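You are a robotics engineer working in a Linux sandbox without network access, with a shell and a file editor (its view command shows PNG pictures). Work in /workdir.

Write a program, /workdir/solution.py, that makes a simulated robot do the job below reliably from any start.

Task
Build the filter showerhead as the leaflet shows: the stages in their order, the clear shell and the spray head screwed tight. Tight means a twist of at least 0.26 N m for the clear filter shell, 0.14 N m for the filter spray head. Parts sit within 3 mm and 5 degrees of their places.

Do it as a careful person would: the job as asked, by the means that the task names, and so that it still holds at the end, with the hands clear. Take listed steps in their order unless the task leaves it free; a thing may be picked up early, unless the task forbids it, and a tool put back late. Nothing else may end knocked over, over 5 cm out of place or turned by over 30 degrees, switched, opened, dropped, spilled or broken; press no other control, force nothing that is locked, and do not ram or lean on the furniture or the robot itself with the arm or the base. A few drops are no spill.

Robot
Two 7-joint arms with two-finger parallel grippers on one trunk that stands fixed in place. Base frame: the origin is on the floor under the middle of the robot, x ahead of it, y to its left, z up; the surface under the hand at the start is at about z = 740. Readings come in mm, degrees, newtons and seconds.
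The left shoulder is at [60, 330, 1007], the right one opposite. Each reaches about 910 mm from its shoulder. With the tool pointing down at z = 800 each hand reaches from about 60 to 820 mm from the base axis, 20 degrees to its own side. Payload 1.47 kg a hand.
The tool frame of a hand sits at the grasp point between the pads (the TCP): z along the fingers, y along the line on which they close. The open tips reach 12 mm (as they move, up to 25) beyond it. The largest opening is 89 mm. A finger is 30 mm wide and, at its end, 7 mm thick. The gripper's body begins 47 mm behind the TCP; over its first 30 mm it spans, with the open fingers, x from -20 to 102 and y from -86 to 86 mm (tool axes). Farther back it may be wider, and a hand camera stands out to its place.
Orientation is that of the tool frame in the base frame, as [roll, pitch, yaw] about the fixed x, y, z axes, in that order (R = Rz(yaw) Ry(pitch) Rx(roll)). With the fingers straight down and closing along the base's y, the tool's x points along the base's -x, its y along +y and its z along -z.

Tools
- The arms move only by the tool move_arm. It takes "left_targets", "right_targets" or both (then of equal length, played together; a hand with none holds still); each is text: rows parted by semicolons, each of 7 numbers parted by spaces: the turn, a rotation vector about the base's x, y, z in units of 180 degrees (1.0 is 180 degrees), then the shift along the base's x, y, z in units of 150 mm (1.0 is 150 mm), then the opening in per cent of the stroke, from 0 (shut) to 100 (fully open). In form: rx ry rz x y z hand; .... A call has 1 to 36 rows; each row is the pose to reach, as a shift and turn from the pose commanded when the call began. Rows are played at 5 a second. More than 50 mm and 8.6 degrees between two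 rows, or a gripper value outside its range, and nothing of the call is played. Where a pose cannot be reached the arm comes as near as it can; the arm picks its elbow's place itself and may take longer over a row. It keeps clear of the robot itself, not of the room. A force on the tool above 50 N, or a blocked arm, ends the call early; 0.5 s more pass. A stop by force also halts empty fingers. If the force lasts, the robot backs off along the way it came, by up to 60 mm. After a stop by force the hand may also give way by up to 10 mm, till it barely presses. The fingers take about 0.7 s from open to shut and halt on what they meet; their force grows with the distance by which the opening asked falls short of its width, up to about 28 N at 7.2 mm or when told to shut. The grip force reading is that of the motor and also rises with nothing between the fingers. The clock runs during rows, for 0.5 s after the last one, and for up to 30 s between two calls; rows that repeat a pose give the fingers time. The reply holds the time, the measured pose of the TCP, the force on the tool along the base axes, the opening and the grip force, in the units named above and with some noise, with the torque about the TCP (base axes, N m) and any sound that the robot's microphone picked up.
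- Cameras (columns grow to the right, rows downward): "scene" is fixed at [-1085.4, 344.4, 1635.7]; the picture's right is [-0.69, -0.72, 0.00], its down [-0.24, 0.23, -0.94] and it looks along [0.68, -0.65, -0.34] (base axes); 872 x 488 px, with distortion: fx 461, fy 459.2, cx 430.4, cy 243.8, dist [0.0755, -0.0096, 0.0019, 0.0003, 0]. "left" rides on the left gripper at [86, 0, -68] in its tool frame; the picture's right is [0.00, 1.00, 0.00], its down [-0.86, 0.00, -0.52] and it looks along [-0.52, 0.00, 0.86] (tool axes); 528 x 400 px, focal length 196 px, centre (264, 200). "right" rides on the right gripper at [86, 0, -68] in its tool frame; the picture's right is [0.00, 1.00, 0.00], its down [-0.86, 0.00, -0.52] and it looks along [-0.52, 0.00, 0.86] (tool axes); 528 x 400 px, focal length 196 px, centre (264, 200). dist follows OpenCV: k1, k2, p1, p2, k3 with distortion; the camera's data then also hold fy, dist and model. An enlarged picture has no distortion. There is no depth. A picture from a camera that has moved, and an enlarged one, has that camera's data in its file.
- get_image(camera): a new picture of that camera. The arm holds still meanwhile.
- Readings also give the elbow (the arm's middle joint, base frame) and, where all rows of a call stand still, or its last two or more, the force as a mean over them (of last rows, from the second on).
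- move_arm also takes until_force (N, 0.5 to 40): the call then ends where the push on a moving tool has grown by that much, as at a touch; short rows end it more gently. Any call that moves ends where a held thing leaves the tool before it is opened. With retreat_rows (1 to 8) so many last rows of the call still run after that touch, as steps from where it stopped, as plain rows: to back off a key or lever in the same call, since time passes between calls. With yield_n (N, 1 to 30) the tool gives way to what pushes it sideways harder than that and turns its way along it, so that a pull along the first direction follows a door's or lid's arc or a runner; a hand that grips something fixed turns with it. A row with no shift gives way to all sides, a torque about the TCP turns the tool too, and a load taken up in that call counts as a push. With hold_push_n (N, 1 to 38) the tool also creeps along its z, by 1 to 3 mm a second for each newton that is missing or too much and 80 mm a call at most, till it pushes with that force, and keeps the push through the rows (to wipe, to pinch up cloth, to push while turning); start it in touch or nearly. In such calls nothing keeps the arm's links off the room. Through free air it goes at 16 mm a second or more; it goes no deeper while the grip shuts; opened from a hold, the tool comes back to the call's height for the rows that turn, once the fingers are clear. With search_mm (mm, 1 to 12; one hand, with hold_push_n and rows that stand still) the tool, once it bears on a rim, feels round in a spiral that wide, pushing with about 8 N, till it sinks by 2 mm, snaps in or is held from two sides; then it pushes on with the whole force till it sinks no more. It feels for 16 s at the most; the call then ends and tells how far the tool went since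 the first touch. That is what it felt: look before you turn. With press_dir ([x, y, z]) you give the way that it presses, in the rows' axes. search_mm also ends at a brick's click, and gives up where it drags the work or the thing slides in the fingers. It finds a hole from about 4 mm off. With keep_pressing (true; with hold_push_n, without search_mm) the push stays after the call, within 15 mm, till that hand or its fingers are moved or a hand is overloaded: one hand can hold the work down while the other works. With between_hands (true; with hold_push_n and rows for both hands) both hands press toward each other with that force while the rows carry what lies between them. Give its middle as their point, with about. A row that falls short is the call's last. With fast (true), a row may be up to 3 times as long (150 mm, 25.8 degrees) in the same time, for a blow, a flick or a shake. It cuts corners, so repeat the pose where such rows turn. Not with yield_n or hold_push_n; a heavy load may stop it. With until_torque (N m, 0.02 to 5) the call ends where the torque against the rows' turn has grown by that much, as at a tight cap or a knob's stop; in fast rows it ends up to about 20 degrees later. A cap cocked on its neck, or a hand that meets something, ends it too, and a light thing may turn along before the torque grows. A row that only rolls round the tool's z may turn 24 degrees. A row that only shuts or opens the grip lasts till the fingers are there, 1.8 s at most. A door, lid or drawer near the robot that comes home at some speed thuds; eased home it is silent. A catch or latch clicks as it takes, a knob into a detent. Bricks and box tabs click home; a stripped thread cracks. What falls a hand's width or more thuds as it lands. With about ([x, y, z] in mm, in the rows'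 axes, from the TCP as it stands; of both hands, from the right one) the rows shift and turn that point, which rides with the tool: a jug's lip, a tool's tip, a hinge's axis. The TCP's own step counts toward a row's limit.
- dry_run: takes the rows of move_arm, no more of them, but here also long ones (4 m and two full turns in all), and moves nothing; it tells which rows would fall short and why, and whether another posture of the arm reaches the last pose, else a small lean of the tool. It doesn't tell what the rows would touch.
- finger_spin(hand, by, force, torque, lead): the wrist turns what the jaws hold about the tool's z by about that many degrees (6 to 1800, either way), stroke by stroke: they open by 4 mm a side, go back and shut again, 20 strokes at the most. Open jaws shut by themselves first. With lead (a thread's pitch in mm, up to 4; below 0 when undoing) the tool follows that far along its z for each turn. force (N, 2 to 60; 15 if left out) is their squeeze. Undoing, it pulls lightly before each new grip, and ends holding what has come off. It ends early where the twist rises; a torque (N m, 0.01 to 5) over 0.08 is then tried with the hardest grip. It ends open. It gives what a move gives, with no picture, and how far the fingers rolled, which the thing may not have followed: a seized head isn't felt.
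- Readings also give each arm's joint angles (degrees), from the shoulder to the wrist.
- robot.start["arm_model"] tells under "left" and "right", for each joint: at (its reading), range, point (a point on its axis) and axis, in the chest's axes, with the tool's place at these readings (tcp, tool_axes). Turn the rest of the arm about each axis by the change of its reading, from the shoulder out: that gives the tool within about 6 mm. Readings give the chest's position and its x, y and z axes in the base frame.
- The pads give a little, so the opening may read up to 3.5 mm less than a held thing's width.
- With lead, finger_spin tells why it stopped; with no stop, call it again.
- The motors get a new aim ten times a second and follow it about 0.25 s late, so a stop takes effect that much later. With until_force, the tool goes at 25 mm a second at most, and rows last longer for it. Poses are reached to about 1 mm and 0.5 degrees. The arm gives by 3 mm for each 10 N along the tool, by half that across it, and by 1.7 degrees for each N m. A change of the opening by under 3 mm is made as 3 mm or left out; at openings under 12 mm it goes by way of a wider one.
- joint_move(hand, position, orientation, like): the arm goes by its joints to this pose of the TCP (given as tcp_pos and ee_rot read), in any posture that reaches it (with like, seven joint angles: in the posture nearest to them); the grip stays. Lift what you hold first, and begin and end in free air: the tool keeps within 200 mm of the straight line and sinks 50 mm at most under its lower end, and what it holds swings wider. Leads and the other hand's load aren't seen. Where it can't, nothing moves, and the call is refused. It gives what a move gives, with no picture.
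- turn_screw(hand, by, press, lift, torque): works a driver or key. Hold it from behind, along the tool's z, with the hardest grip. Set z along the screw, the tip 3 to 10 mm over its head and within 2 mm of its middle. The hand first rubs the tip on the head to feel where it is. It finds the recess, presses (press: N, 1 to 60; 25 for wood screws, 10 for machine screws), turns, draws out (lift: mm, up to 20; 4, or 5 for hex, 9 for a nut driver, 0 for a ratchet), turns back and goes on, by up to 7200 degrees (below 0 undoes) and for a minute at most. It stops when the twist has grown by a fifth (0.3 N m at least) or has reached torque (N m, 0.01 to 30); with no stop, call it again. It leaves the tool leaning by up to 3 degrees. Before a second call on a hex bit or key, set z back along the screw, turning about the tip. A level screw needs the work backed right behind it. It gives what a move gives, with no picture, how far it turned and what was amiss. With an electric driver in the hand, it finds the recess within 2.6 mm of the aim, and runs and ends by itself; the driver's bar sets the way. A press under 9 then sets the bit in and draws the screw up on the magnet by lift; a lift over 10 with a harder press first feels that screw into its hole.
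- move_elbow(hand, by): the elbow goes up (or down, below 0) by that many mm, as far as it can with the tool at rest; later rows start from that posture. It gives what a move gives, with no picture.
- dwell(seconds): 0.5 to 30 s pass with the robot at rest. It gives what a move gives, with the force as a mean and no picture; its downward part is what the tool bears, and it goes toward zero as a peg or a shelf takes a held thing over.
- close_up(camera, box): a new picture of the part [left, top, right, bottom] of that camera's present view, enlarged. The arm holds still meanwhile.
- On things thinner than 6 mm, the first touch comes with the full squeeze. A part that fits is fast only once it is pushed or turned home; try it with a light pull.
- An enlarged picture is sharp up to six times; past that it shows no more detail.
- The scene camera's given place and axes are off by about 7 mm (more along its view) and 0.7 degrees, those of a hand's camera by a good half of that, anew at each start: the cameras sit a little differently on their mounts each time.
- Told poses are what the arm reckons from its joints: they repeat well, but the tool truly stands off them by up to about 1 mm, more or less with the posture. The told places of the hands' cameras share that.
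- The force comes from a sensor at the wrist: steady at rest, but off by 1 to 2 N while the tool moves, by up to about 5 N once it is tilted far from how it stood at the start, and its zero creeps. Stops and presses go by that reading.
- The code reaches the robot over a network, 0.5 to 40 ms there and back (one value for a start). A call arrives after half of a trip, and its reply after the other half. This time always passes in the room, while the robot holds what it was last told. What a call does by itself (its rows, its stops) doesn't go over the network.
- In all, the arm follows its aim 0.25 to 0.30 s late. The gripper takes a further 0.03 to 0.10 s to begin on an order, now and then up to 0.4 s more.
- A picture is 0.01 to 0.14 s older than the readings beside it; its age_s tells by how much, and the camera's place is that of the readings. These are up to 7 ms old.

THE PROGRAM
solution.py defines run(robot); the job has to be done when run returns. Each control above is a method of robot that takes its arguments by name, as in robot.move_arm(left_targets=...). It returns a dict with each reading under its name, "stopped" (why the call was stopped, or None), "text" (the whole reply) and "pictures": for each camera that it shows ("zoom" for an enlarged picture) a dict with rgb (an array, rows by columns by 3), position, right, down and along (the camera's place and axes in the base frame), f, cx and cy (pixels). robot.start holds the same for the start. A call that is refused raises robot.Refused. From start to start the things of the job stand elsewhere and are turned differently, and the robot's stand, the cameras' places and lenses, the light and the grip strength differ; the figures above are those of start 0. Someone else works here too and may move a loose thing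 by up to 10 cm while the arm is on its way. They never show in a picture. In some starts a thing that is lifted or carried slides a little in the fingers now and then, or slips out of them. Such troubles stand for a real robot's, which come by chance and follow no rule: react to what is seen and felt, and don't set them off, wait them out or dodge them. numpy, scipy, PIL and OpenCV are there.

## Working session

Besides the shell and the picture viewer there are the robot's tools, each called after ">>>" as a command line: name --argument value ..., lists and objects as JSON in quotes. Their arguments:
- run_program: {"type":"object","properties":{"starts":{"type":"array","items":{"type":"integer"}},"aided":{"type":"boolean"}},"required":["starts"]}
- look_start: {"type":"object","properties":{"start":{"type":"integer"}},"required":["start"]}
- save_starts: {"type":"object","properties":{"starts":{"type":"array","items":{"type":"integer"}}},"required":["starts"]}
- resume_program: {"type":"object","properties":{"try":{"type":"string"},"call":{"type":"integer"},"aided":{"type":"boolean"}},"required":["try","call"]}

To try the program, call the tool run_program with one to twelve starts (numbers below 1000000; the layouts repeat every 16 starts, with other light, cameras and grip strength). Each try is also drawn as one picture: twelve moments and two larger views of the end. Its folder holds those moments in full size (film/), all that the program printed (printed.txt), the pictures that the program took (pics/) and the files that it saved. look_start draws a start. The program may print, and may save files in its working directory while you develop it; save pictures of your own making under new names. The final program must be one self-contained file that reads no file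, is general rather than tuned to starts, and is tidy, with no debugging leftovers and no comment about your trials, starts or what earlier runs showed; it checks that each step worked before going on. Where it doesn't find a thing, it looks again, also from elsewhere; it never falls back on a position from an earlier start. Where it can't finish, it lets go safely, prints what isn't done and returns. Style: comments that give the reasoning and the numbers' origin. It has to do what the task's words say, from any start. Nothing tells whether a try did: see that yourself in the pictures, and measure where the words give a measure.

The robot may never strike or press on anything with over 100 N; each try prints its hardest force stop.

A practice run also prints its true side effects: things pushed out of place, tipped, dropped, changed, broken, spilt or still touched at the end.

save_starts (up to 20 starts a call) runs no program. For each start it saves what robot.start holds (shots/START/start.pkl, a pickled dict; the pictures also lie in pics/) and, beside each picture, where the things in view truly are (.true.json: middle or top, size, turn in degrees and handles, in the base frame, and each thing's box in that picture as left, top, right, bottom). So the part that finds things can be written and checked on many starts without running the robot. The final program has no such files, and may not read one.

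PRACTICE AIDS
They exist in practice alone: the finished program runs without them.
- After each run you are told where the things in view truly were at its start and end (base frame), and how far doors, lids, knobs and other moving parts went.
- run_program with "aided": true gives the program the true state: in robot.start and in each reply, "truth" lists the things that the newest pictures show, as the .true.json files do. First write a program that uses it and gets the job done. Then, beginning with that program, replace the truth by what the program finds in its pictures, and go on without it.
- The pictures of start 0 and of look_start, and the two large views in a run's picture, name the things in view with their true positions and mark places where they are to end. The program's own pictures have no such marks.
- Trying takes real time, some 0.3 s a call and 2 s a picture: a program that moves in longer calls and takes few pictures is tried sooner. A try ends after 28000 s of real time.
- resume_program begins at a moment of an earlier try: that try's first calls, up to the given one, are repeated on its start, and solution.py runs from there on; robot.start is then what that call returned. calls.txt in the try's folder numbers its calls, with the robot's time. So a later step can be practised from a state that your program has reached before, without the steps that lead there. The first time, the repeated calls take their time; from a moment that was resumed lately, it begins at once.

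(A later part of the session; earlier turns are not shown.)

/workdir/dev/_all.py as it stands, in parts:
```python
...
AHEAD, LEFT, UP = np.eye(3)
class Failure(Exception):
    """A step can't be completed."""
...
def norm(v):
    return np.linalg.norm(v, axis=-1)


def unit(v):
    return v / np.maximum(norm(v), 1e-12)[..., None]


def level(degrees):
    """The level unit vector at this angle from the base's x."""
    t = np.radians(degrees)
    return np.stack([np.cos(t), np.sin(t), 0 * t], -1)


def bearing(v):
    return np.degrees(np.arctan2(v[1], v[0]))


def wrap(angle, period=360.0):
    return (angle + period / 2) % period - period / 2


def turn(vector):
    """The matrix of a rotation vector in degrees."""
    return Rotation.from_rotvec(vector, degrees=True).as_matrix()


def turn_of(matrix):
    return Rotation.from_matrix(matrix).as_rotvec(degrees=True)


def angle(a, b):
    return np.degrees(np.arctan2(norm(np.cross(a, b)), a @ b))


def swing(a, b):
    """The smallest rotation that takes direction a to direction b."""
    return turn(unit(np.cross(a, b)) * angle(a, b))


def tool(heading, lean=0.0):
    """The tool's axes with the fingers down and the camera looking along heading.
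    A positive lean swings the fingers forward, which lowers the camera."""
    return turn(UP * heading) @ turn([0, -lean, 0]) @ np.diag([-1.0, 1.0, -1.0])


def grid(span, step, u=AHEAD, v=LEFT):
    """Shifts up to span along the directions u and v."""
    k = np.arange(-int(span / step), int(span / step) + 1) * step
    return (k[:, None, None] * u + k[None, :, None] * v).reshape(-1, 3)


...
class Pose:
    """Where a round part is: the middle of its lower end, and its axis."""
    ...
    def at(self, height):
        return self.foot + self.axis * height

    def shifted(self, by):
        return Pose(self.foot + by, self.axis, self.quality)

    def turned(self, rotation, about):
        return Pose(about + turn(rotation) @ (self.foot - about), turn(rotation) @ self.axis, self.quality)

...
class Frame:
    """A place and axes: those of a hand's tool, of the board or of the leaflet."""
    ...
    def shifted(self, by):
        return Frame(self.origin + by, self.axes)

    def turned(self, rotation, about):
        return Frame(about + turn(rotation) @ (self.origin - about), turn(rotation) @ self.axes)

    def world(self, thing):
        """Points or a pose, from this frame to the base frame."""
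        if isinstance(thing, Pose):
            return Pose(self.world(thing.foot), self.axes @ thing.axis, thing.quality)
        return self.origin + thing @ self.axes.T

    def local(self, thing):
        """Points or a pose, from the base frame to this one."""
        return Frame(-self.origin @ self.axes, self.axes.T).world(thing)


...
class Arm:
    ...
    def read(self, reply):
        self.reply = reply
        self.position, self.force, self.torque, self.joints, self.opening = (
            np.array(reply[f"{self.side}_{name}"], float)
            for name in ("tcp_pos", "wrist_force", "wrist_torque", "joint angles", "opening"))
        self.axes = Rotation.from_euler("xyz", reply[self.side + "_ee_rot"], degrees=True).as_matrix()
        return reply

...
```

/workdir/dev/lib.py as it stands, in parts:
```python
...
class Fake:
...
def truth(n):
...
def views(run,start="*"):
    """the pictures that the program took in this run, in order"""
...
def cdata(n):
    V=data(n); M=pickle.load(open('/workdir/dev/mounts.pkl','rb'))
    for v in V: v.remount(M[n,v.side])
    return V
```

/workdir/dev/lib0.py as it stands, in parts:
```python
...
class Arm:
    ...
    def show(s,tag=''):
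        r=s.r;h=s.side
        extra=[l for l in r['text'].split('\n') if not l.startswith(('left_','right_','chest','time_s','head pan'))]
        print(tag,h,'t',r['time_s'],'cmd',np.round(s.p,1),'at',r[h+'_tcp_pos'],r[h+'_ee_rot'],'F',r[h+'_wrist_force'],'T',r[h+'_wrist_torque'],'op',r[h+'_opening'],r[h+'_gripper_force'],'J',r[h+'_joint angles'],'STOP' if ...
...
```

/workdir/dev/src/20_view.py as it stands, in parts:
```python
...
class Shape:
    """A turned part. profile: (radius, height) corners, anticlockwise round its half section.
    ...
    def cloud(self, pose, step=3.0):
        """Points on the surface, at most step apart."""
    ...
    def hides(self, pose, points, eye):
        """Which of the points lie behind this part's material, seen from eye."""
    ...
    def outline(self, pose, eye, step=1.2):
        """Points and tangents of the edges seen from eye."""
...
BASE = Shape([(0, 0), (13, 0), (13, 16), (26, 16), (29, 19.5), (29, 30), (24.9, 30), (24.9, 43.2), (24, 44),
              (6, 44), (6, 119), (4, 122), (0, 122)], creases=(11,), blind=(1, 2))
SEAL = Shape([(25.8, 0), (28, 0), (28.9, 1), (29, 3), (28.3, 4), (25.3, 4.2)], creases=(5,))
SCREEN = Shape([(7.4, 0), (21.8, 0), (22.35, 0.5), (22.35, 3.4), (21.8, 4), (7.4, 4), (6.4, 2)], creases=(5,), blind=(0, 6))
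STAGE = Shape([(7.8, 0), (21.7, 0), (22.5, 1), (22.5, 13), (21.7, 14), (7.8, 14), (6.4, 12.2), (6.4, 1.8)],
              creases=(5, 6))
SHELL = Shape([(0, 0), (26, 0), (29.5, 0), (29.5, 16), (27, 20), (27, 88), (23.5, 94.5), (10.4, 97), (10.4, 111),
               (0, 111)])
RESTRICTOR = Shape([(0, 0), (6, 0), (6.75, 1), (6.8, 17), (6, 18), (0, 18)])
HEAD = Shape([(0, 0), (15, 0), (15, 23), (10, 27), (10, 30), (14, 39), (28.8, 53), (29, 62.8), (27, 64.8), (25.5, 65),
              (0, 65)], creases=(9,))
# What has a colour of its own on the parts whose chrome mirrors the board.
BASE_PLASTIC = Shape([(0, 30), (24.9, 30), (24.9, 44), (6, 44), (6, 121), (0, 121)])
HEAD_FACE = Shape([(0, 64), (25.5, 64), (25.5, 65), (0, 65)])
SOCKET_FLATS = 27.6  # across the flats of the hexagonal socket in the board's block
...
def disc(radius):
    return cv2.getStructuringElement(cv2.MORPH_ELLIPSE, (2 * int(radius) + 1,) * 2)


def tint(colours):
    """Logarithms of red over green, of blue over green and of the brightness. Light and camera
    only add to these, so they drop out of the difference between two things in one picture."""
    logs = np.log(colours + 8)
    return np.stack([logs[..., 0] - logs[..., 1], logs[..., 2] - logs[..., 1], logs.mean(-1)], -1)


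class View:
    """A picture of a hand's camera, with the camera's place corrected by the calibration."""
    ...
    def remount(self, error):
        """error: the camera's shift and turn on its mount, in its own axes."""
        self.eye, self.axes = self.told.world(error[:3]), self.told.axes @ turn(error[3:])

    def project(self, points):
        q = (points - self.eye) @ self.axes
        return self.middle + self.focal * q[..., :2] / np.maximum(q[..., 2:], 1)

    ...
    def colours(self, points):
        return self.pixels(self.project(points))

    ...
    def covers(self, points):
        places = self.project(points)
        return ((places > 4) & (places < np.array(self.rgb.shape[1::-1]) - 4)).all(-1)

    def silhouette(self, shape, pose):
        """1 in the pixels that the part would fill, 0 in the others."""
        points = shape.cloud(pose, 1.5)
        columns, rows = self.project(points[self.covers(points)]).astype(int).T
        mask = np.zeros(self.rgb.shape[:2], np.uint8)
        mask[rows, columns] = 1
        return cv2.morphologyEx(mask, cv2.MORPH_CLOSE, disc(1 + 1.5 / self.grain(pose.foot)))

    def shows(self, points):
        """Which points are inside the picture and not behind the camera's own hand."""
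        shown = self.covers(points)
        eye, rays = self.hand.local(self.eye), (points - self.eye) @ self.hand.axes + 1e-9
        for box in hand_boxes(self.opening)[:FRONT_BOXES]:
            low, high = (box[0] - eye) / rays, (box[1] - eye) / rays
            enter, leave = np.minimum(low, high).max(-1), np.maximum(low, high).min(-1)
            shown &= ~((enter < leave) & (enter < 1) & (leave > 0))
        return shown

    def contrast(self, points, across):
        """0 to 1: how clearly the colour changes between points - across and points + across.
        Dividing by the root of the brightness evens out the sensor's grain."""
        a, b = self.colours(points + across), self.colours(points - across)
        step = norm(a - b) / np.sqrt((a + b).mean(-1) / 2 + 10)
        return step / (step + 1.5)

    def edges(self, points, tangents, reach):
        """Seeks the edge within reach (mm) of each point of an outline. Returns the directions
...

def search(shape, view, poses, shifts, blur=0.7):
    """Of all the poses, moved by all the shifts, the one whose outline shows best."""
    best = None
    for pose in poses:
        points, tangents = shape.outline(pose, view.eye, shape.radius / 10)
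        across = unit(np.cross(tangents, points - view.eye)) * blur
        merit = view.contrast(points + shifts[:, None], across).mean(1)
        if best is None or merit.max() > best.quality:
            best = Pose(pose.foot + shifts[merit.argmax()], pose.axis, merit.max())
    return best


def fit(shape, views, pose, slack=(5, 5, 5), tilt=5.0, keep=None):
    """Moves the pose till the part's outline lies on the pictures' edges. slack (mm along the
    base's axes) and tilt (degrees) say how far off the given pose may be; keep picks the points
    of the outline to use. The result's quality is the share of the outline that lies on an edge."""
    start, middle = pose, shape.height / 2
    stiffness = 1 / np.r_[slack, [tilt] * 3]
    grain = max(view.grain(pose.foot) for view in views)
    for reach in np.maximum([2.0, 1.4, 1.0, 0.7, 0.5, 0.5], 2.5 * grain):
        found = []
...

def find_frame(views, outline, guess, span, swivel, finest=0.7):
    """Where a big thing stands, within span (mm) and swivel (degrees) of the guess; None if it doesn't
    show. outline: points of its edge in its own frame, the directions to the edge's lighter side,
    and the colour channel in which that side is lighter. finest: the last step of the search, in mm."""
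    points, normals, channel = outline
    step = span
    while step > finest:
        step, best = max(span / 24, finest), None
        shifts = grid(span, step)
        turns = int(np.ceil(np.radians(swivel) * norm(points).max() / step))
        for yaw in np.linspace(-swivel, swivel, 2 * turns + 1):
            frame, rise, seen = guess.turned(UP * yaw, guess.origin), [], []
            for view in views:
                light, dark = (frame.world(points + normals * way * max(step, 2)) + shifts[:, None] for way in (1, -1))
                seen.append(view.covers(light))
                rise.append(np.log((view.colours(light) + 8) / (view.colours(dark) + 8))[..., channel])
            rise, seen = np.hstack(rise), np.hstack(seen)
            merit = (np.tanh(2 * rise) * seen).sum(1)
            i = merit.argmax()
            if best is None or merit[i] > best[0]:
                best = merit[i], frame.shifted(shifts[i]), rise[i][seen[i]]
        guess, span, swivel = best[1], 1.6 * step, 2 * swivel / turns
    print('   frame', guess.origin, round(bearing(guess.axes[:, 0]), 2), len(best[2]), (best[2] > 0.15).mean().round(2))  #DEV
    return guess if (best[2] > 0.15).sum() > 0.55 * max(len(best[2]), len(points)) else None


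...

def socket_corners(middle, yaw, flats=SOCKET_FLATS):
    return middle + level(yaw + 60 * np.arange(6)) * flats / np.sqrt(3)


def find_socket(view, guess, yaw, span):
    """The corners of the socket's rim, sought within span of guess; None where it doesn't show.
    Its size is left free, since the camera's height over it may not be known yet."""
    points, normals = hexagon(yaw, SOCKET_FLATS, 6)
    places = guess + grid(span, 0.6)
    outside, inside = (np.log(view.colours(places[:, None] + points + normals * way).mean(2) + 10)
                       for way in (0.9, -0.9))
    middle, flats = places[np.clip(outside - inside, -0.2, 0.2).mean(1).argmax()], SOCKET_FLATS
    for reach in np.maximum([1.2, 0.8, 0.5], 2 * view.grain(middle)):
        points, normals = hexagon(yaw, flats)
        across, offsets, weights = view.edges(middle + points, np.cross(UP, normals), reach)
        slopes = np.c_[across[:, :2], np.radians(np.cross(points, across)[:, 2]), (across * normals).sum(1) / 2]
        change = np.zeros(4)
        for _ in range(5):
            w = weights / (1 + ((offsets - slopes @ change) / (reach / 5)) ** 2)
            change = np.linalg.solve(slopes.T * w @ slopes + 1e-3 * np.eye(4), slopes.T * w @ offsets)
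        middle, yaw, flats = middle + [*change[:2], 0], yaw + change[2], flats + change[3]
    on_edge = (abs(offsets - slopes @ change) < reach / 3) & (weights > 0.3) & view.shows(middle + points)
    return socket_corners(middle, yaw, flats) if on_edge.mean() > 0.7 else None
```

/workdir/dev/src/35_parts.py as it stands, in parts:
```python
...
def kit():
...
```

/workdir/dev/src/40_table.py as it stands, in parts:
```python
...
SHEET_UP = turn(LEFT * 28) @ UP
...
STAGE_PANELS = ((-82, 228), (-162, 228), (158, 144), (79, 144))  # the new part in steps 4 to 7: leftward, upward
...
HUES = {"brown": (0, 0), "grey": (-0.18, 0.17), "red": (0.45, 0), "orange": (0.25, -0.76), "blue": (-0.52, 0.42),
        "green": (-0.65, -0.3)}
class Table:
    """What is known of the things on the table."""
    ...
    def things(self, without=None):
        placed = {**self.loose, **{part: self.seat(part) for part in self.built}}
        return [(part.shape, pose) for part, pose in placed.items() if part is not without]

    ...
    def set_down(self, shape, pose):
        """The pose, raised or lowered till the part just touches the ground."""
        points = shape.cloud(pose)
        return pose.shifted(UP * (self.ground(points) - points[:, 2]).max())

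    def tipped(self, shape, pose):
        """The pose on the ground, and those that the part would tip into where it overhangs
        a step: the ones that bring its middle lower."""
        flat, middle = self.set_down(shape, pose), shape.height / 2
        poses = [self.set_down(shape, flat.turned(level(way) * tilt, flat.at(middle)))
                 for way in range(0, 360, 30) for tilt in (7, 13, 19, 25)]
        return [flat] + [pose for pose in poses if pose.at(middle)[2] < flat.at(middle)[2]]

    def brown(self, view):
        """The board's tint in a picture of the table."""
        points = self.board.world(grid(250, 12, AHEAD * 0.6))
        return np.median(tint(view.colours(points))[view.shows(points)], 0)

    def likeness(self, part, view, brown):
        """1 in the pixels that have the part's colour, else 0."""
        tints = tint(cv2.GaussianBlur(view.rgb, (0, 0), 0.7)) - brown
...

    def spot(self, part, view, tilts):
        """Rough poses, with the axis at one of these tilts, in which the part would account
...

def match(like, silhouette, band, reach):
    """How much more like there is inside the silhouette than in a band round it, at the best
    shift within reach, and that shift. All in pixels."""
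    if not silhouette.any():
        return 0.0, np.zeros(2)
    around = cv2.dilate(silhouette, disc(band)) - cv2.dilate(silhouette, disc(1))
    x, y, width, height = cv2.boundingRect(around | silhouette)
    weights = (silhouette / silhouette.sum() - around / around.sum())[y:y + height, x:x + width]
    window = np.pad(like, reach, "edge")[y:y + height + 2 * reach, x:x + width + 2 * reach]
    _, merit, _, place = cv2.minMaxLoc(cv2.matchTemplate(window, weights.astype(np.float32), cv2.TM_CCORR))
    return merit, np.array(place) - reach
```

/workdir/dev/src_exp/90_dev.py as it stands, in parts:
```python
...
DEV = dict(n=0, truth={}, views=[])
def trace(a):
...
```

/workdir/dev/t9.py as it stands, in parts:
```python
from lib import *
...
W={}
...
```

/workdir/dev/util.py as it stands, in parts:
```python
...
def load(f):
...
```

```bash
cd /workdir/dev; python3 - <<'E'
s=open('src/20_view.py').read()
s=s.replace('span, swivel, finest=0.7):','span, swivel, steps):').replace('finest: the last step of the search, in mm.','steps: those of the search, coarse to fine.')
s=s.replace('''    step = span
    while step > finest:
        step, best = max(span / 24, finest), None
        shifts = grid(span, step)
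''','''    for step in steps:
        shifts, best = grid(span, step), None
''')
s=s.replace("BASE_PLASTIC = Shape([(0, 30), (24.9, 30), (24.9, 44), (6, 44), (6, 121), (0, 121)])","BASE_BOSS = Shape([(0, 38), (24.9, 38), (24.9, 44), (0, 44)])")
a=s.index('def search('); b=s.index('def fit(')
s=s[:a]+'''def search(shape, view, poses, shifts, blur=0.8, keep=None):
    """Each pose at that of the shifts where its outline shows most clearly, the clearest first."""
    found = []
    for pose in poses:
        points, tangents = shape.outline(pose, view.eye, shape.radius / 10)
        used = view.shows(points) & (keep(points) if keep else True)
        if used.sum() > 10:
            across = unit(np.cross(tangents, points - view.eye))[used] * blur
            places = points[used] + shifts[:, None]
            # Speckles differ in all directions, an edge only across itself.
            merit = (view.contrast(places, across) - 0.5 * view.contrast(places, tangents[used] * blur)).mean(1)
            found.append(Pose(pose.foot + shifts[merit.argmax()], pose.axis, merit.max()))
    return sorted(found, key=lambda pose: -pose.quality)


'''+s[b:]
a=s.index('def fit('); b=s.index('def find_frame(')
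s=s[:a]+'''def fit(shape, view, pose, slack, tilt, keep=None):
    """Moves the pose till the part's outline lies on the picture's edges. slack (mm along the
    base's axes) and tilt (degrees) say how far off the given pose may be; keep picks the points
    of the outline to use. The result's quality is the share of the outline that lies on an edge."""
    start, middle, grain = pose, shape.height / 2, view.grain(pose.foot)
    stiffness = 1 / np.r_[slack, [tilt] * 3]
    for reach in np.maximum([2.0, 1.4, 1.0, 0.7, 0.5, 0.5], 2.5 * grain):
        points, tangents = shape.outline(pose, view.eye, min(1.2, shape.radius / 12))
        used = view.shows(points) & (keep(points) if keep else True)
        if used.sum() < 20:
            return Pose(pose.foot, pose.axis)
        across, offsets, weights = view.edges(points[used], tangents[used], reach)
        slopes = np.c_[across, np.radians(np.cross(points[used] - pose.at(middle), across))]
        moved = np.r_[pose.at(middle) - start.at(middle), turn_of(swing(start.axis, pose.axis))]
        change = np.zeros(6)
        for _ in range(5):  # Cauchy weights: edges of shadows and neighbours lose their pull
            w = weights / (1 + ((offsets - slopes @ change) / (reach / 4)) ** 2) / 0.6 ** 2
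            change = np.linalg.solve(slopes.T * w @ slopes + np.diag(stiffness ** 2),
                                     slopes.T * w @ offsets - stiffness ** 2 * moved)
        axis = turn(change[3:]) @ pose.axis
        on_edge = abs(offsets - slopes @ change) < max(0.25, 0.8 * grain)
        pose = Pose(pose.at(middle) + change[:3] - axis * middle, axis, (weights * on_edge).mean())
    return pose


'''+s[b:]
open('src/20_view.py','w').write(s)
s=open('src/35_parts.py').read().replace('BASE_PLASTIC','BASE_BOSS'); open('src/35_parts.py','w').write(s)
s=open('src/40_table.py').read()
a=s.index('    def tipped('); b=s.index('    def brown(')
s=s[:a]+'''    def resting(self, shape, pose):
        """How a part may rest about here: level on any ground within 4 mm, or, where it
        overhangs a step, tipped any way that brings its middle lower than it was on the step."""
        middle = shape.height / 2
        heights = {round(self.set_down(shape, pose.shifted(by)).foot[2], 1) for by in grid(4, 4)}
        tipped = [self.set_down(shape, pose.turned(level(way) * tilt, pose.at(middle)))
                  for way in range(0, 360, 30) for tilt in (8, 16, 24)]
        return ([pose.shifted(UP * (height - pose.foot[2])) for height in heights],
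                [p for p in tipped if p.at(middle)[2] < max(heights) + pose.axis[2] * middle - 0.5])

    def unhidden(self, view, without=None):
        """A test of which points aren't behind one of the known things."""
        def test(points):
            seen = np.ones(len(points), bool)
            for shape, pose in self.things(without):
                if norm(points - pose.at(shape.height / 2)).min() < 150:
                    seen &= ~shape.hides(pose, points, view.eye)
            return seen
        return test

    def examine(self, part, view, rough):
        """The exact pose of a loose part, from a close picture and a rough pose."""
        shape, keep = part.shape, self.unhidden(view, part)
        lying = abs(rough.axis[2]) < 0.7
        if lying:
            yaws = [rough.turned(UP * (way + by), rough.at(shape.height / 2)) for way in (0, 180) for by in range(-12, 13, 3)]
            rough = (search(shape, view, yaws, grid(16, 2), 1.5, keep) + [rough])[0]
        else:
            rough = rough.turned(turn_of(swing(rough.axis, UP * np.sign(rough.axis[2]))), rough.at(shape.height / 2))
        flat, tipped = (search(shape, view, poses, grid(9, 1.1), keep=keep)[:2] for poses in self.resting(shape, rough))
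        fits = ([fit(shape, view, pose, (3, 3, 0.5), 2 if lying else 0.1, keep) for pose in flat]
                + [fit(shape, view, pose, (3, 3, 1), 3, keep) for pose in tipped])
        # A free tilt always fits a little better, so it has to fit clearly better.
        return max(fits, key=lambda pose: pose.quality + 0.06 * (pose in fits[:len(flat)]), default=Pose(rough.foot))

    def looks_like(self, part, view, pose, brown):
        """Whether a close picture shows the part's colour at this pose, and its pattern:
        only the dark holes tell a steel screen from the cotton stage."""
        inside = cv2.erode(view.silhouette(part.coloured, pose), disc(1 / view.grain(pose.foot))) > 0
        if not inside.any():
            return False
        brightness = tint(view.rgb)[..., 2]
        dark, light = np.percentile((brightness - cv2.GaussianBlur(brightness, (0, 0), 1 / view.grain(pose.foot)))[inside], [20, 80])
        return self.likeness(part, view, brown)[inside].mean(), light - dark, np.median(brightness[inside]) - brown[2]

'''+s[b:]
open('src/40_table.py','w').write(s)
E
cat > t10.py <<'E'
from lib import *
import time,_all,collections
K=kit(); _all.print=lambda *a:0
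W=pickle.load(open('frames.pkl','rb')); Q=collections.defaultdict(list); rng=np.random.default_rng(0)
t0=time.time()
for n in range(16):
    V=cdata(n); T=truth(n); tb=Table(W[n][0]); tb.leaflet=W[n][1]
    for p in K:
        if p.name=='screen1': continue
        for h in V[2:4]:
            for q in tb.spot(p,h,p.tilts[:1]):
                m=q.at(p.shape.height/2); c=p.coloured.cloud(q).mean(0)
                vs=[v for v in V[4:-1] if v.side==h.side and v.covers(p.coloured.cloud(q)).all()]
                if not vs: continue
                v=min(vs,key=lambda v:norm(v.project(c)-v.project(np.array(v.info['truth']['centre'])))); t=v.info['truth']
                name=v.info['name'][:6] if norm((m-t['centre'])[:2])<35 else 'other'
                if name=='other' and any(norm((m-T[k]['centre'])[:2])<15 for k in T if k[:6]==p.name[:6]): continue
                e=tb.examine(p,v,q); d=e.at(p.shape.height/2)-t['centre']
                r=[e.quality,*(tb.looks_like(p,v,e,tb.brown(h)) or (0,0,0))]
                if name==p.name[:6]:
                    r+=[norm(d[:2]),d[2],angle(e.axis,UP)-t['tilt']]
                    if norm(d)>3 or abs(r[-1])>3 or e.quality<.5: print(n,p.name,e,d,t['tilt'])
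                Q[p.name[:6],name].append(r)
for k,a in sorted(Q.items()): print(*k,len(a),*(('min',np.min(a,0),'max',np.max(a,0)) if k[0]==k[1] else ('      max',np.max(a,0)[:2])))
print(time.time()-t0)
E
python3 t10.py
```

```text
5 head [529.1 108.  748.7] ax[-0.  0.  1.] q0.45 [0.06 0.02 1.2 ] 0
6 head [585.8 221.7 748.4] ax[-0. -0.  1.] q0.48 [-0.27 -0.25  0.86] 0
7 restrictor [ 371.3 -268.7  741.7] ax[ 0.32 -0.02  0.95] q0.84 [-1.89  0.15  1.21] 0
8 base [418.4 -50.9 763.4] ax[-0. -0.  1.] q0.37 [ -0.67 -10.93  15.44] 0
13 carbon [233.8   4.6 747.9] ax[-0. -0.  1.] q0.30 [ 2.81 -1.36  0.89] 21
15 head [482.  191.  748.7] ax[-0.  0.  1.] q0.38 [0.02 0.01 1.17] 0
base base 15 min [ 0.37  0.73  0.02  0.46  0.06 -0.39  0.01] max [ 0.87  0.98  0.04  0.85 10.95 15.44  0.16]
base cotton 13       max [0.38 0.74]
base head 16       max [0.43 0.96]
base other 9       max [0.26 1.  ]
base screen 21       max [0.38 0.62]
base shell 10       max [0.27 1.  ]
carbon carbon 16 min [  0.3    0.82   0.12  -0.75   0.02  -0.18 -20.99] max [ 0.89  0.98  0.41 -0.22  3.12  0.89  0.66]
carbon other 2       max [0.12 0.81]
copper copper 16 min [ 0.72  0.97  0.21 -0.04  0.03 -0.74  0.  ] max [0.91 1.   0.46 0.26 0.61 0.1  0.28]
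cotton base 16       max [0.37 0.99]
cotton cotton 16 min [ 0.77  0.97  0.05  0.54  0.05 -0.66 -0.17] max [0.93 1.   0.1  0.94 0.75 0.81 1.55]
cotton head 13       max [0.52 0.97]
cotton other 26       max [0.57 1.  ]
cotton screen 32       max [0.44 0.95]
cotton shell 7       max [0.23 1.  ]
head base 15       max [0.39 0.97]
head cotton 13       max [0.29 0.66]
head head 16 min [0.38 0.88 0.11 0.25 0.02 0.54 0.01] max [0.77 0.97 0.21 0.63 1.1  1.46 0.11]
head other 14       max [0.25 1.  ]
head screen 21       max [0.24 0.61]
head shell 6       max [0.24 0.98]
minera minera 16 min [ 0.77  0.94  0.22  0.04  0.05 -1.14  0.  ] max [0.92 0.97 0.39 0.54 0.76 0.06 0.61]
restri restri 16 min [ 0.64  0.99  0.1  -0.37  0.01 -0.09  0.  ] max [ 0.96  1.    0.21  0.18  1.89  1.21 18.46]
screen base 16       max [0.44 1.  ]
screen cotton 16       max [0.71 1.  ]
screen head 11       max [0.45 0.95]
screen other 28       max [0.47 1.  ]
screen screen 32 min [ 0.67  0.8   0.26  0.17  0.08 -0.49  0.  ] max [ 1.    1.    0.99  0.76  0.54 -0.16  0.01]
screen shell 7       max [0.32 1.  ]
seal seal 16 min [ 0.8   1.    0.11 -0.09  0.18 -0.32  0.  ] max [0.92 1.   0.17 0.15 0.58 0.35 0.03]
shell base 4       max [0.32 0.65]
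shell head 5       max [0.28 0.47]
shell other 8       max [0.29 0.66]
shell shell 15 min [ 0.65  0.89  0.02  0.34  0.09 -0.33 -1.88] max [0.94 0.97 0.04 0.47 1.4  2.49 0.36]
252.99137330055237
```

```bash
cd /workdir/dev
cat > t7.py <<'E'
from lib import *
for n in range(16):
    s=Fake(n).start; print(n,s['left_tcp_pos'],s['right_tcp_pos'],end='; ')
def yaw_of(view,pose,lo=50,hi=110):
    toward=bearing(view.eye-pose.foot); az=np.arange(-60,60,2.)
    pts=pose.at(np.arange(lo,hi,.25)[:,None])[:,None]+level(toward+az)*6
    b=tint(view.colours(pts))[...,2]; ok=view.shows(pts).all(1)
    dots=np.maximum(gaussian_filter1d(b,16,axis=0)-b,0)[ok].mean(0)
    w=np.cos(np.radians(az*1.5))**2
    z=(dots*w*np.exp(6j*np.radians(az))).sum()/(dots*w).sum()
    return toward+np.degrees(np.angle(z))/6,abs(z),ok.mean()
print()
for n in range(16):
    v=[v for v in cdata(n) if v.info.get('name')=='base'][0]; t=v.info['truth']
    P=fit(BASE,v,Pose(np.array(t['centre'])-UP*61),(3,3,1),.5); y,q,_=yaw_of(v,P); print(n,round(wrap(y-t['yaw'],60),1),round(q,2),round(angle(v.eye-P.at(80),UP)),end='; ')
print()
for v in views(8)[16:]:
    for P,ty in ((Pose([340,6,748]),-81),(Pose(v.hand.origin-UP*90),-81),(Pose([469,-40,748]),-90)):
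        P=fit(BASE,v,P,(3,3,3),2)
        if P.quality>.45: y,q,o=yaw_of(v,P); print(v.n,P,round(wrap(y-ty,60),1),round(q,2),o)
E
python3 t7.py; grep TRUTH ../runs/008_start6/printed.txt
```

```text
0 [361.7, 150.6, 1112.6] [359.0, -156.2, 1106.5]; 1 [433.4, 373.5, 1088.3] [378.7, -100.1, 1071.5]; 2 [380.6, 91.3, 1068.2] [378.2, -266.5, 1061.6]; 3 [388.5, 251.8, 1064.2] [372.0, -122.9, 1080.1]; 4 [436.5, 154.1, 1039.0] [349.8, -176.2, 1098.1]; 5 [357.0, 160.8, 1088.9] [441.5, -138.1, 1038.1]; 6 [372.7, 274.7, 1074.6] [384.2, -73.3, 1063.4]; 7 [401.0, 231.3, 1032.4] [448.5, -113.3, 1028.8]; 8 [365.1, 284.0, 1097.3] [389.7, -37.0, 1090.4]; 9 [378.5, 266.9, 1061.7] [461.0, -38.3, 1111.7]; 10 [502.7, 376.2, 1023.1] [389.9, -37.5, 1047.0]; 11 [403.7, 226.5, 1076.6] [369.3, -131.8, 1121.2]; 12 [358.1, 159.4, 1102.3] [420.9, -192.4, 1018.4]; 13 [429.1, 475.5, 1062.9] [528.5, -18.9, 1037.4]; 14 [349.4, 176.5, 1103.9] [382.8, -82.5, 1109.7]; 15 [496.2, 376.3, 1026.4] [463.2, -5.3, 1117.4]; 
0 -0.5 0.76 29; 1 -0.8 0.76 35; 2 0.3 0.77 38; 3 -1.2 0.76 32; 4 0.3 0.77 33; 5 -0.9 0.72 32; 6 0.4 0.74 33; 7 0.1 0.74 31; 8 0.4 0.78 35; 9 0.5 0.74 36; 10 -0.7 0.77 22; 11 0.4 0.77 35; 12 0.7 0.75 34; 13 -0.3 0.76 35; 14 0.5 0.75 32; 15 0.3 0.77 35; 
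38 [340.5   5.3 748.4] ax[-0.01 -0.03  1.  ] q0.68 nan nan 0.0
38 [340.3 147.2 721.1] ax[-0.01  0.    1.  ] q0.47 17.0 0.01 0.45
42 [339.9   5.7 748.4] ax[-0.03 -0.02  1.  ] q0.71 nan nan 0.0
45 [340.3   5.4 749.2] ax[-0.    0.01  1.  ] q0.80 0.1 0.78 1.0
53 [339.4   5.3 889.8] ax[0.01 0.01 1.  ] q0.90 3.4 0.56 0.775
64 [468.2 -40.3 768.1] ax[-0.  0.  1.] q0.89 -6.5 0.68 0.32916666666666666
66 [468.7 -40.4 763.2] ax[-0. -0.  1.] q0.90 -6.2 0.58 0.37916666666666665
69 [469.  -40.4 749.3] ax[-0.    0.01  1.  ] q0.81 0.2 0.78 1.0
   TRUTH base [340.0, 6.0, 809.0] yaw -81.0 tilt 0 [748.0, 870.0]
   TRUTH base [340.0, 6.0, 950.0] yaw -80.0 tilt 0 [889.0, 1011.0]
   TRUTH base [468.0, -40.0, 828.0] yaw -89.0 tilt 1 [766.0, 890.0]
   TRUTH base [469.0, -41.0, 823.0] yaw -89.0 tilt 1 [761.0, 885.0]
   TRUTH base [469.0, -41.0, 823.0] yaw -89.0 tilt 1 [761.0, 885.0]
   TRUTH base [469.0, -40.0, 809.0] yaw -90.0 tilt 0 [748.0, 870.0]/workdir/dev/t7.py:8: RuntimeWarning: Mean of empty slice.
  dots=np.maximum(gaussian_filter1d(b,16,axis=0)-b,0)[ok].mean(0)
numpy/_core/_methods.py:136: RuntimeWarning: invalid value encountered in divide
  ret = um.true_divide(
/workdir/dev/t7.py:10: RuntimeWarning: invalid value encountered in scalar divide
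  z=(dots*w*np.exp(6j*np.radians(az))).sum()/(dots*w).sum()
```

```bash
cd /workdir/dev
cat > src/30_arm.py <<'E'
# ----------------------------------------------------------------- the robot

STROKE = 88.8
# A hand's camera in its tool frame; the axes are right, down and along.
CAMERA = Frame([86.5, 0.5, -67.0], np.array([[0, 1, 0], [-0.8565, 0, -0.5162], [-0.5162, 0, 0.8565]]).T)
FRONT_BOXES = 7  # so many of hand_boxes lie in front of the camera


def tip(opening):
    """How far the fingertips reach beyond the TCP: they swing on links of 55 mm,
    from 12 mm when open to 25 mm at most."""
    return np.sqrt(55 ** 2 - (opening / 2 - 8.9) ** 2) - 30


def hand_boxes(opening):
    """The hand as boxes (lowest and highest corner) in the tool frame."""
    y, z = opening / 2, tip(opening)
    finger = [((-16, y, z - 42), (16, y + 7, z)),  # pad
              ((-8, y + 7, z - 42), (8, y + 13, z - 8)),  # its backing
              ((-15, y + 2, z - 66), (15, y + 24, z - 42))]  # knuckle
    finger += [((a[0], -b[1], a[2]), (b[0], -a[1], b[2])) for a, b in finger]
    return np.array(finger + [((-21, -54, -80), (21, 54, -47)),  # palm
                              ((-8, -y - 44, -95), (8, y + 44, -47)),  # outer links
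                              ((-61, -59, -150), (41, 59, -76)),  # body
                              ((67, -25, -108), (108, 25, -56)),  # camera
                              ((30, -12, -138), (93, 12, -88)),  # its strut
                              ((-55, -55, -340), (55, 55, -150))], float)  # wrist


def behind_hand(hand, opening, eye, points):
    """Which points the hand hides from its own camera at eye."""
    eye, rays = hand.local(eye), (points - eye) @ hand.axes + 1e-9
    hidden = np.zeros(points.shape[:-1], bool)
    for box in hand_boxes(opening)[:FRONT_BOXES]:
        low, high = (box[0] - eye) / rays, (box[1] - eye) / rays
        enter, leave = np.minimum(low, high).max(-1), np.maximum(low, high).min(-1)
        hidden |= (enter < leave) & (enter < 1) & (leave > 0)
    return hidden


def viewpoint(point, axes, distance, right=0.0, down=0.0):
    """The hand with these axes whose camera sees the point at this distance,
    so many degrees right of and under the picture's middle."""
    ray = unit(np.r_[np.tan(np.radians([right, down])), 1])
    return Frame(point - axes @ CAMERA.world(ray * distance), axes)


class Arm:
    """One arm with its gripper and camera."""

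    def __init__(self, robot, side):
        self.robot, self.side, self.sign = robot, side, 1 if side == "left" else -1
        self.model = {name: np.array(value) for name, value in robot.start["arm_model"][side].items()}
        self.chest = np.array(robot.start["chest position"])
        self.lens = robot.start["pictures"][side]
        self.mount_error = np.zeros(6)
        self.offset = np.zeros(3)  # of this arm's told places from the frame that both arms share
        self.gap = STROKE  # the opening asked for
        self.read(robot.start)

    def read(self, reply):
        position, self.force, self.torque, self.joints, self.opening = (
            np.array(reply[f"{self.side}_{name}"], float)
            for name in ("tcp_pos", "wrist_force", "wrist_torque", "joint angles", "opening"))
        self.hand = Frame(position - self.offset,
                          Rotation.from_euler("xyz", reply[self.side + "_ee_rot"], degrees=True).as_matrix())
        self.stopped = reply.get("stopped")
        trace(self, reply)  #DEV

    # -- kinematics

    def forward(self, joints):
        """The hand at these joint angles, and each joint's point and axis."""
        rotation, shift, points, axes = np.eye(3), self.chest, [], []
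        turns = turn(self.model["axis"] * (joints - self.model["at"])[:, None])
        for point, axis, own in zip(self.model["point"], self.model["axis"], turns):
            points.append(rotation @ point + shift)
            axes.append(rotation @ axis)
            rotation, shift = rotation @ own, points[-1] - rotation @ own @ point
        hand = Frame(rotation @ self.model["tcp"] + shift, rotation @ self.model["tool_axes"].T)
        return hand, np.array(points), np.array(axes)

    def winding(self, hand):
        """The hand's heading, counted toward the arm's own side from -30 to 330 degrees:
        that is the last joint's range, so a hand must never turn through -30."""
        return (self.sign * (bearing(hand.axes[:, 1]) - 90) + 30) % 360 - 30

    def posture(self, hand):
        """Joint angles with the elbow up that put the hand there; None where it is out of
        reach, the arm nearly straight or a joint near its end."""
        azimuth = -self.sign * bearing(hand.world(-UP * 250) - self.chest - self.model["point"][0])
        joints = np.array([azimuth, 0, 0, 115, 0, 65, azimuth - 180 + self.winding(hand)])
        freedom = np.array([1, 1, 0.3, 1, 1, 1, 1])
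        for _ in range(20):
            now, points, pivots = self.forward(joints)
            error = np.r_[(hand.origin - now.origin) / 5, turn_of(hand.axes @ now.axes.T)]  # 5 mm count as a degree
            if norm(error) < 0.2:
                spare = np.minimum(joints - self.model["range"][:, 0], self.model["range"][:, 1] - joints)
                return joints if (spare > [10, 10, 10, 6, 10, 10, 15]).all() and joints[3] > 30 else None
            slopes = np.r_[np.radians(np.cross(pivots, now.origin - points)).T / 5, pivots.T] * freedom
            change = freedom * (slopes.T @ np.linalg.solve(slopes @ slopes.T + 0.002 * np.eye(6), error))
            joints = joints + change * min(1, 25 / abs(change).max())
        return None

    def strain(self, *hands):
        """A cost for how near these poses bring the arm to its limits; infinite beyond them."""
        worst = 0.0
        for hand in hands:
            joints = self.posture(hand)
            if joints is None or not -15 <= self.winding(hand) <= 305:
                return np.inf
            spare = np.minimum(joints - self.model["range"][:, 0], self.model["range"][:, 1] - joints)
            worst = max(worst, 25 - spare.min(), 50 - joints[3], 20 - abs(joints[5]))
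        return worst

    def way(self, start, goal, step=40.0):
        """Poses along the straight way, the hand turning the way that its wrist allows."""
        twist = self.sign * (self.winding(goal) - self.winding(start))
        tip_over, by = turn_of(turn(-UP * twist) @ goal.axes @ start.axes.T), goal.origin - start.origin
        count = int(np.ceil(max(norm(by) / step, norm(UP * twist + tip_over) / 8, 1)))
        return [Frame(start.origin + by * s, turn(UP * twist * s) @ turn(tip_over * s) @ start.axes)
                for s in np.arange(1, count + 1) / count]

    # -- motion

    def play(self, rows, **options):
        """rows: (turn, shift) from the commanded pose. Tells whether the options ended the call."""
        opening = min(100, self.gap / STROKE * 100)
        text = "; ".join(" ".join(f"{v:.5f}" for v in (*np.divide(rotation, 180), *np.divide(shift, 150), opening))
                         for rotation, shift in rows)
        self.read(self.robot.move_arm(**{self.side + "_targets": text}, **options))
        if self.stopped and not options:
            raise Failure("the arm was stopped on its way: " + self.stopped)
        return bool(self.stopped)

    def shift(self, by, step=40.0, rest=0, **options):
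        """A straight move from the commanded pose, step mm a row, then rest rows standing still."""
        count = int(np.clip(np.ceil(norm(by) / step), 1, 36 - rest))
        shares = [(k + 1) / count for k in range(count)] + [1] * rest
        return self.play([(0 * UP, by * share) for share in shares], **options)

    def move(self, goal, step=40.0):
        """Straight through free air to a pose."""
        way = self.way(self.hand, goal, step)
        while way:  # 20 rows stay under the half turn that a rotation vector can tell
            rows = [(turn_of(hand.axes @ self.hand.axes.T), hand.origin - self.hand.origin) for hand in way[:20]]
            self.play(rows + rows[-1:])
            aim = way[:20][-1]
            if norm(aim.origin - self.hand.origin) > 8 or norm(turn_of(aim.axes @ self.hand.axes.T)) > 3:
                raise Failure("the arm didn't reach its aim")
            way = self.way(self.hand, goal, step) if len(way) > 20 else []

    def settle(self, goal, within=0.4):
        """Moves exactly. A joint sticks till it is about 0.1 degrees off its aim, which leaves the
        tool up to a millimetre off; so the aim is nudged about until the reading is right."""
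        self.move(goal, step=20)
        for attempt in range(6):
            off, twist = goal.origin - self.hand.origin, turn_of(goal.axes @ self.hand.axes.T)
            twist = twist * (norm(twist) > 0.4)
            if norm(off * [1, 1, 0.4]) < within + 0.04 * attempt and not twist.any():
                break
            nudge = off * (0.5 if norm(off) < 1.5 else 1)
            self.play([(twist, nudge + UP * lift) for lift in (3, 1.5, 0, 0)])

    def lower(self, height, force, step=5.0):
        """Straight down to this height of the TCP, or to a touch. Returns how far short it ended."""
        self.shift(UP * (height - self.hand.origin[2]), step, rest=1, until_force=force)
        return self.hand.origin[2] - height

    def grip(self, gap):
        self.gap = gap
        self.shift(0 * UP, rest=1)

    def unwind(self):
        """Gives the arm its elbow-up posture again where rows have let it drift."""
        posture = self.posture(self.hand)
        if posture is not None and abs(posture - self.joints).max() > 20:
            try:
                self.read(self.robot.joint_move(
                    hand=self.side, position=self.hand.origin.tolist(), like=posture.tolist(),
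                    orientation=Rotation.from_matrix(self.hand.axes).as_euler("xyz", degrees=True).tolist()))
            except self.robot.Refused:
                pass  # the present posture will do for most poses, and move() notices where it doesn't

    # -- the camera

    def look(self, point=None, radius=0.0):
        """A picture; given a point, an enlarged one of the ball with this radius round it."""
        if point is None:
            return View(self.robot.get_image(camera=self.side)["pictures"][self.side], self)
        q = CAMERA.local(self.hand.local(point)) - self.mount_error[:3]
        size = np.array(self.lens["rgb"].shape[1::-1])
        middle = np.array([self.lens["cx"], self.lens["cy"]]) + self.lens["f"] * q[:2] / q[2]
        share = np.clip(2 * radius * self.lens["f"] * norm(q) / q[2] ** 2 / size[1], 1 / 6, 1)
        corner = np.clip(middle - size * share / 2, 0, size * (1 - share))
        box = np.round(np.r_[corner, corner + size * share]).astype(int).tolist()
        return View(self.robot.close_up(camera=self.side, box=box)["pictures"]["zoom"], self)

    def look_at(self, shape, pose, spare=14.0):
        return self.look(pose.at(shape.height / 2), max(shape.radius, shape.height / 2) + spare)


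E
cat > src/35_parts.py <<'E'
# ----------------------------------------------------------------- the parts

def hold(lean, point, height):
    """A way to hold a part, as its pose in the tool frame: it is upright while the hand leans so,
    and its axis passes through the point at this height over its foot."""
    axis = UP @ tool(0, lean)
    return Pose(np.array(point) - axis * height, axis)


def by_tips(width, lowest, leans):
    """Holds in which the pads reach down to this height over the part's foot. The more the
    hand leans, the nearer to the pads' low corner the part sits, so that they still overlap it."""
    return [hold(lean, (x, 0, tip(width)), lowest + (16 - abs(x)) * np.sin(np.radians(abs(lean))))
            for lean, x in zip(leans, np.clip(np.array(leans) / 2.2, -15, 15))]


def by_wall(depth, lean):
    """Holds of the soft seal, which would fold in a grip across it. The pads' corners pinch its wall
    (26.8 mm from its axis) and reach depth below its middle; a whole edge would pull it straight."""
    t = np.radians(-lean)
    return [hold(lean, (depth / np.sin(t) / 2 - 16, side, tip(4) - depth / np.cos(t) / 2), 2) for side in (26.8, -26.8)]


class Part:
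    """A part of the kit.
    width: what the opening reads while it is held.
    hue, brightness: its colour (see HUES), and the range of tint()'s third number less the board's.
    speckle: the range of its pattern's strength (see looks_like).
    coloured: the piece of it that has this colour.
    sure: the quality from which a fit counts; chrome shows only half of its outline.
    tilts: the angles from upright at which its axis can rest; it is laid out with the first.
    seat: the height of its foot over the base's foot, once it is in its place.
    thread: its pitch, its turns, and the twist to tighten it with."""
    hue, brightness, speckle, sure, tilts, thread = "grey", (-0.3, 9), (0, 9), 0.5, (0,), None

    def __init__(self, name, shape, width, holds, **traits):
        self.name, self.shape, self.coloured, self.width, self.holds = name, shape, shape, width, holds
        vars(self).update(traits)


LEANS = (0, -15, 15, -30, 30)
STAGES = {"cotton": dict(speckle=(0, 0.18)), "copper": dict(hue="orange", brightness=(-9, 9)),
          "carbon": dict(brightness=(-9, 0.15)), "mineral": dict(hue="blue", brightness=(-9, 9))}


def kit(stages):
    """The parts in the leaflet's order, given that of the four stages."""
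    def screen(name, seat):
        return Part(name, SCREEN, 44.7, by_tips(44.7, -3, LEANS) + by_tips(44.7, 0.7, [0]), seat=seat, speckle=(0.18, 9))

    shell_holds = ([hold(lean, 0 * UP, 80) for lean in LEANS]
                   + [hold(lean, UP * 5, 60) for lean in (-80, -70, 40, 50, 60)])
    return [
        Part("base", BASE, 12, [hold(lean, 0 * UP, 90) for lean in LEANS], seat=0, speckle=(0, 0.08), coloured=BASE_BOSS),
        Part("seal", SEAL, 4, by_wall(5.5, -48) + by_wall(5.5, -35), seat=30, hue="red", brightness=(-9, 9)),
        screen("lower screen", 44),
        *(Part(name + " stage", STAGE, 44, by_tips(44, 3, LEANS), seat=48 + 14 * k, **STAGES[name])
          for k, name in enumerate(stages)),
        screen("upper screen", 104),
        # The twists are nearly twice those asked for, which covers the sensor's drift and the thread's own drag.
        Part("shell", SHELL, 54, shell_holds, seat=34, speckle=(0, 0.08), tilts=(91, 0), thread=(3.0, 3, 0.48)),
        Part("restrictor", RESTRICTOR, 13.4, by_tips(13.4, 9.5, LEANS + (-45, 45)), seat=138, hue="green", brightness=(-9, 9)),
        Part("spray head", HEAD, 57.6, [hold(lean, UP * 6, 58) for lean in LEANS], seat=136, speckle=(0.07, 0.3),
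             coloured=HEAD_FACE, sure=0.32, thread=(1.8, 4, 0.26))]


E
python3 - <<'E'
s=open('src/20_view.py').read()
a=s.index('        shown = self.covers(points)'); b=s.index('    def contrast(')
s=s[:a]+'        return self.covers(points) & ~behind_hand(self.hand, self.opening, self.eye, points)\n\n'+s[b:]
a=s.index('def socket_corners('); b=s.index('def find_socket(')
s=s[:a]+s[b:]
s=s.replace('''    """The corners of the socket's rim, sought within span of guess; None where it doesn't show.
    Its size is left free, since the camera's height over it may not be known yet."""''','''    """The middle of the empty socket's rim, sought within span of guess; None where it doesn't show.
    Its size in the picture tells how far away it is."""''')
s=s.replace("    return socket_corners(middle, yaw, flats) if on_edge.mean() > 0.7 else None\n",'''    return view.eye + (middle - view.eye) * SOCKET_FLATS / flats if on_edge.mean() > 0.7 else None


def flat_bearing(view, base):
    """Where a flat of the base's hexagonal foot faces. The flange hides the foot,
    but the six rows of holes in the tube stand over its flats."""
    azimuths = bearing(view.eye - base.foot) + np.arange(-48, 48, 0.5)
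    points = base.at(np.arange(50, 108, 0.25)[:, None])[:, None] + level(azimuths) * 6
    brightness = tint(view.colours(points))[view.covers(points).all(1), :, 2]
    holes = np.maximum(gaussian_filter1d(brightness, 10, axis=0) - brightness, 0).mean(0)
    return azimuths[30:-30][gaussian_filter1d(holes, 14)[30:-30].argmax()]
''')
open('src/20_view.py','w').write(s)
s=open('src/40_table.py').read()
s=s.replace("within 4 mm","within 6 mm").replace("for by in grid(4, 4)}","for by in grid(6, 6)}")
s=s.replace("pose.turned(level(way) * tilt, pose.at(middle)))\n","pose.turned(level(way) * tilt, pose.at(middle)).shifted(level(way - 90) * 4))\n")
s=s.replace("        return self.likeness(part, view, brown)[inside].mean(), light - dark, np.median(brightness[inside]) - brown[2]\n","""        print('     like', self.likeness(part, view, brown)[inside].mean().round(2), 'speckle', (light - dark).round(3))  #DEV
        return self.likeness(part, view, brown)[inside].mean() > 0.6 and part.speckle[0] <= light - dark < part.speckle[1]
""")
s=s.replace('''def match(like''','''def read_leaflet(view, leaflet):
    """The stages' names in the order of the leaflet's steps 4 to 7. Each of these panels
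    shows the new stage in full colour, with bare paper on both sides of it."""
    printed = {"cotton": (0, 0, -0.2), "copper": (0.45, -0.8, -0.8), "carbon": (0, 0, -1.3), "mineral": (-0.6, 0.35, -0.7)}
    seen = []
    for u, v in STAGE_PANELS:
        patch = LEFT * u + SHEET_UP * v + grid(6, 0.5, LEFT * 2, SHEET_UP)
        stage, paper = (np.median(tint(view.colours(leaflet.world(points))), 0)
                        for points in (patch, np.r_[patch + LEFT * 32, patch - LEFT * 32]))
        seen.append(stage - paper)
    print('   panels', *seen)  #DEV
    return min(itertools.permutations(printed),
               key=lambda names: sum(norm(colour - printed[name]) for colour, name in zip(seen, names)))


def match(like''')
open('src/40_table.py','w').write(s)
E
cat > t7.py <<'E'
from lib import *
W=pickle.load(open('frames.pkl','rb'))
for n in (0,5,7,13): print(read_leaflet(cdata(n)[-1],W[n][1]))
for v in views(8)[16:]:
    for P,ty in ((Pose(v.hand.origin-UP*90),-80 if v.n<60 else -89),(Pose([469,-40,748]),-90)):
        P=fit(BASE,v,P,(3,3,3),2)
        if P.quality>.6: print(v.n,P,round(wrap(flat_bearing(v,P)-ty,60),1))
for V in (views(8)[:8],views(8)[8:16]):
    seen=[]
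    for v in V:
        v.remount(np.zeros(6)); c=find_socket(v,np.array([469,-40,764.]),0,18)
        if c is not None: seen.append((v,(c-v.eye)@v.axes))
    def res(x):
        r=[*(x[:6]/np.repeat([5,.5],3))]
        for v,o in seen:
            v.remount(x[:6]); e=(x[6:]-v.eye)@v.axes-o; r+=[*((e-unit(o)*(e@unit(o))*.85)/.25)]
        return np.array(r)
    s=least_squares(res,np.r_[np.zeros(6),469,-40,764],loss='soft_l1'); print(len(seen),s.x,norm(s.fun[6:].reshape(-1,3)),np.sqrt(np.diag(np.linalg.inv(s.jac.T@s.jac))))
E
python3 t7.py
```

```text
   panels [ 0.   -0.02 -0.31] [ 0.39 -0.56 -0.81] [-0.01  0.01 -1.38] [-0.52  0.35 -0.78]
('cotton', 'copper', 'carbon', 'mineral')
   panels [ 0.   -0.02 -0.3 ] [ 0.41 -0.56 -0.85] [-0.02  0.04 -1.16] [-0.51  0.35 -0.58]
('cotton', 'copper', 'carbon', 'mineral')
   panels [ 0.01 -0.03 -0.32] [ 0.41 -0.6  -0.86] [ 0.01  0.   -1.31] [-0.51  0.34 -0.68]
('cotton', 'copper', 'carbon', 'mineral')
   panels [ 0.01 -0.03 -0.32] [ 0.4  -0.58 -0.76] [-0.    0.01 -1.25] [-0.51  0.33 -0.66]
('cotton', 'copper', 'carbon', 'mineral')
53 [339.4   5.3 889.8] ax[0.01 0.01 1.  ] q0.90 2.6
64 [468.2 -40.3 768.1] ax[-0.  0.  1.] q0.89 1.5
66 [468.7 -40.4 763.2] ax[-0. -0.  1.] q0.90 1.5
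69 [469.  -40.4 749.3] ax[-0.    0.01  1.  ] q0.81 0.2
8 [ -1.02   1.57   2.56  -0.36  -0.08   0.2  469.24 -39.73 763.17] [0.34 0.41 0.4  0.17 0.28 0.26 0.2  0.3 ] [0.41 0.41 0.42 0.07 0.08 0.05 0.12 0.12 0.47]
8 [ -0.25  -1.67   1.2   -0.11   0.16  -0.07 468.97 -40.36 764.64] [0.68 0.8  0.42 1.16 0.6  1.3  0.59 1.67] [0.51 0.46 0.46 0.08 0.1  0.06 0.14 0.14 0.52]
```

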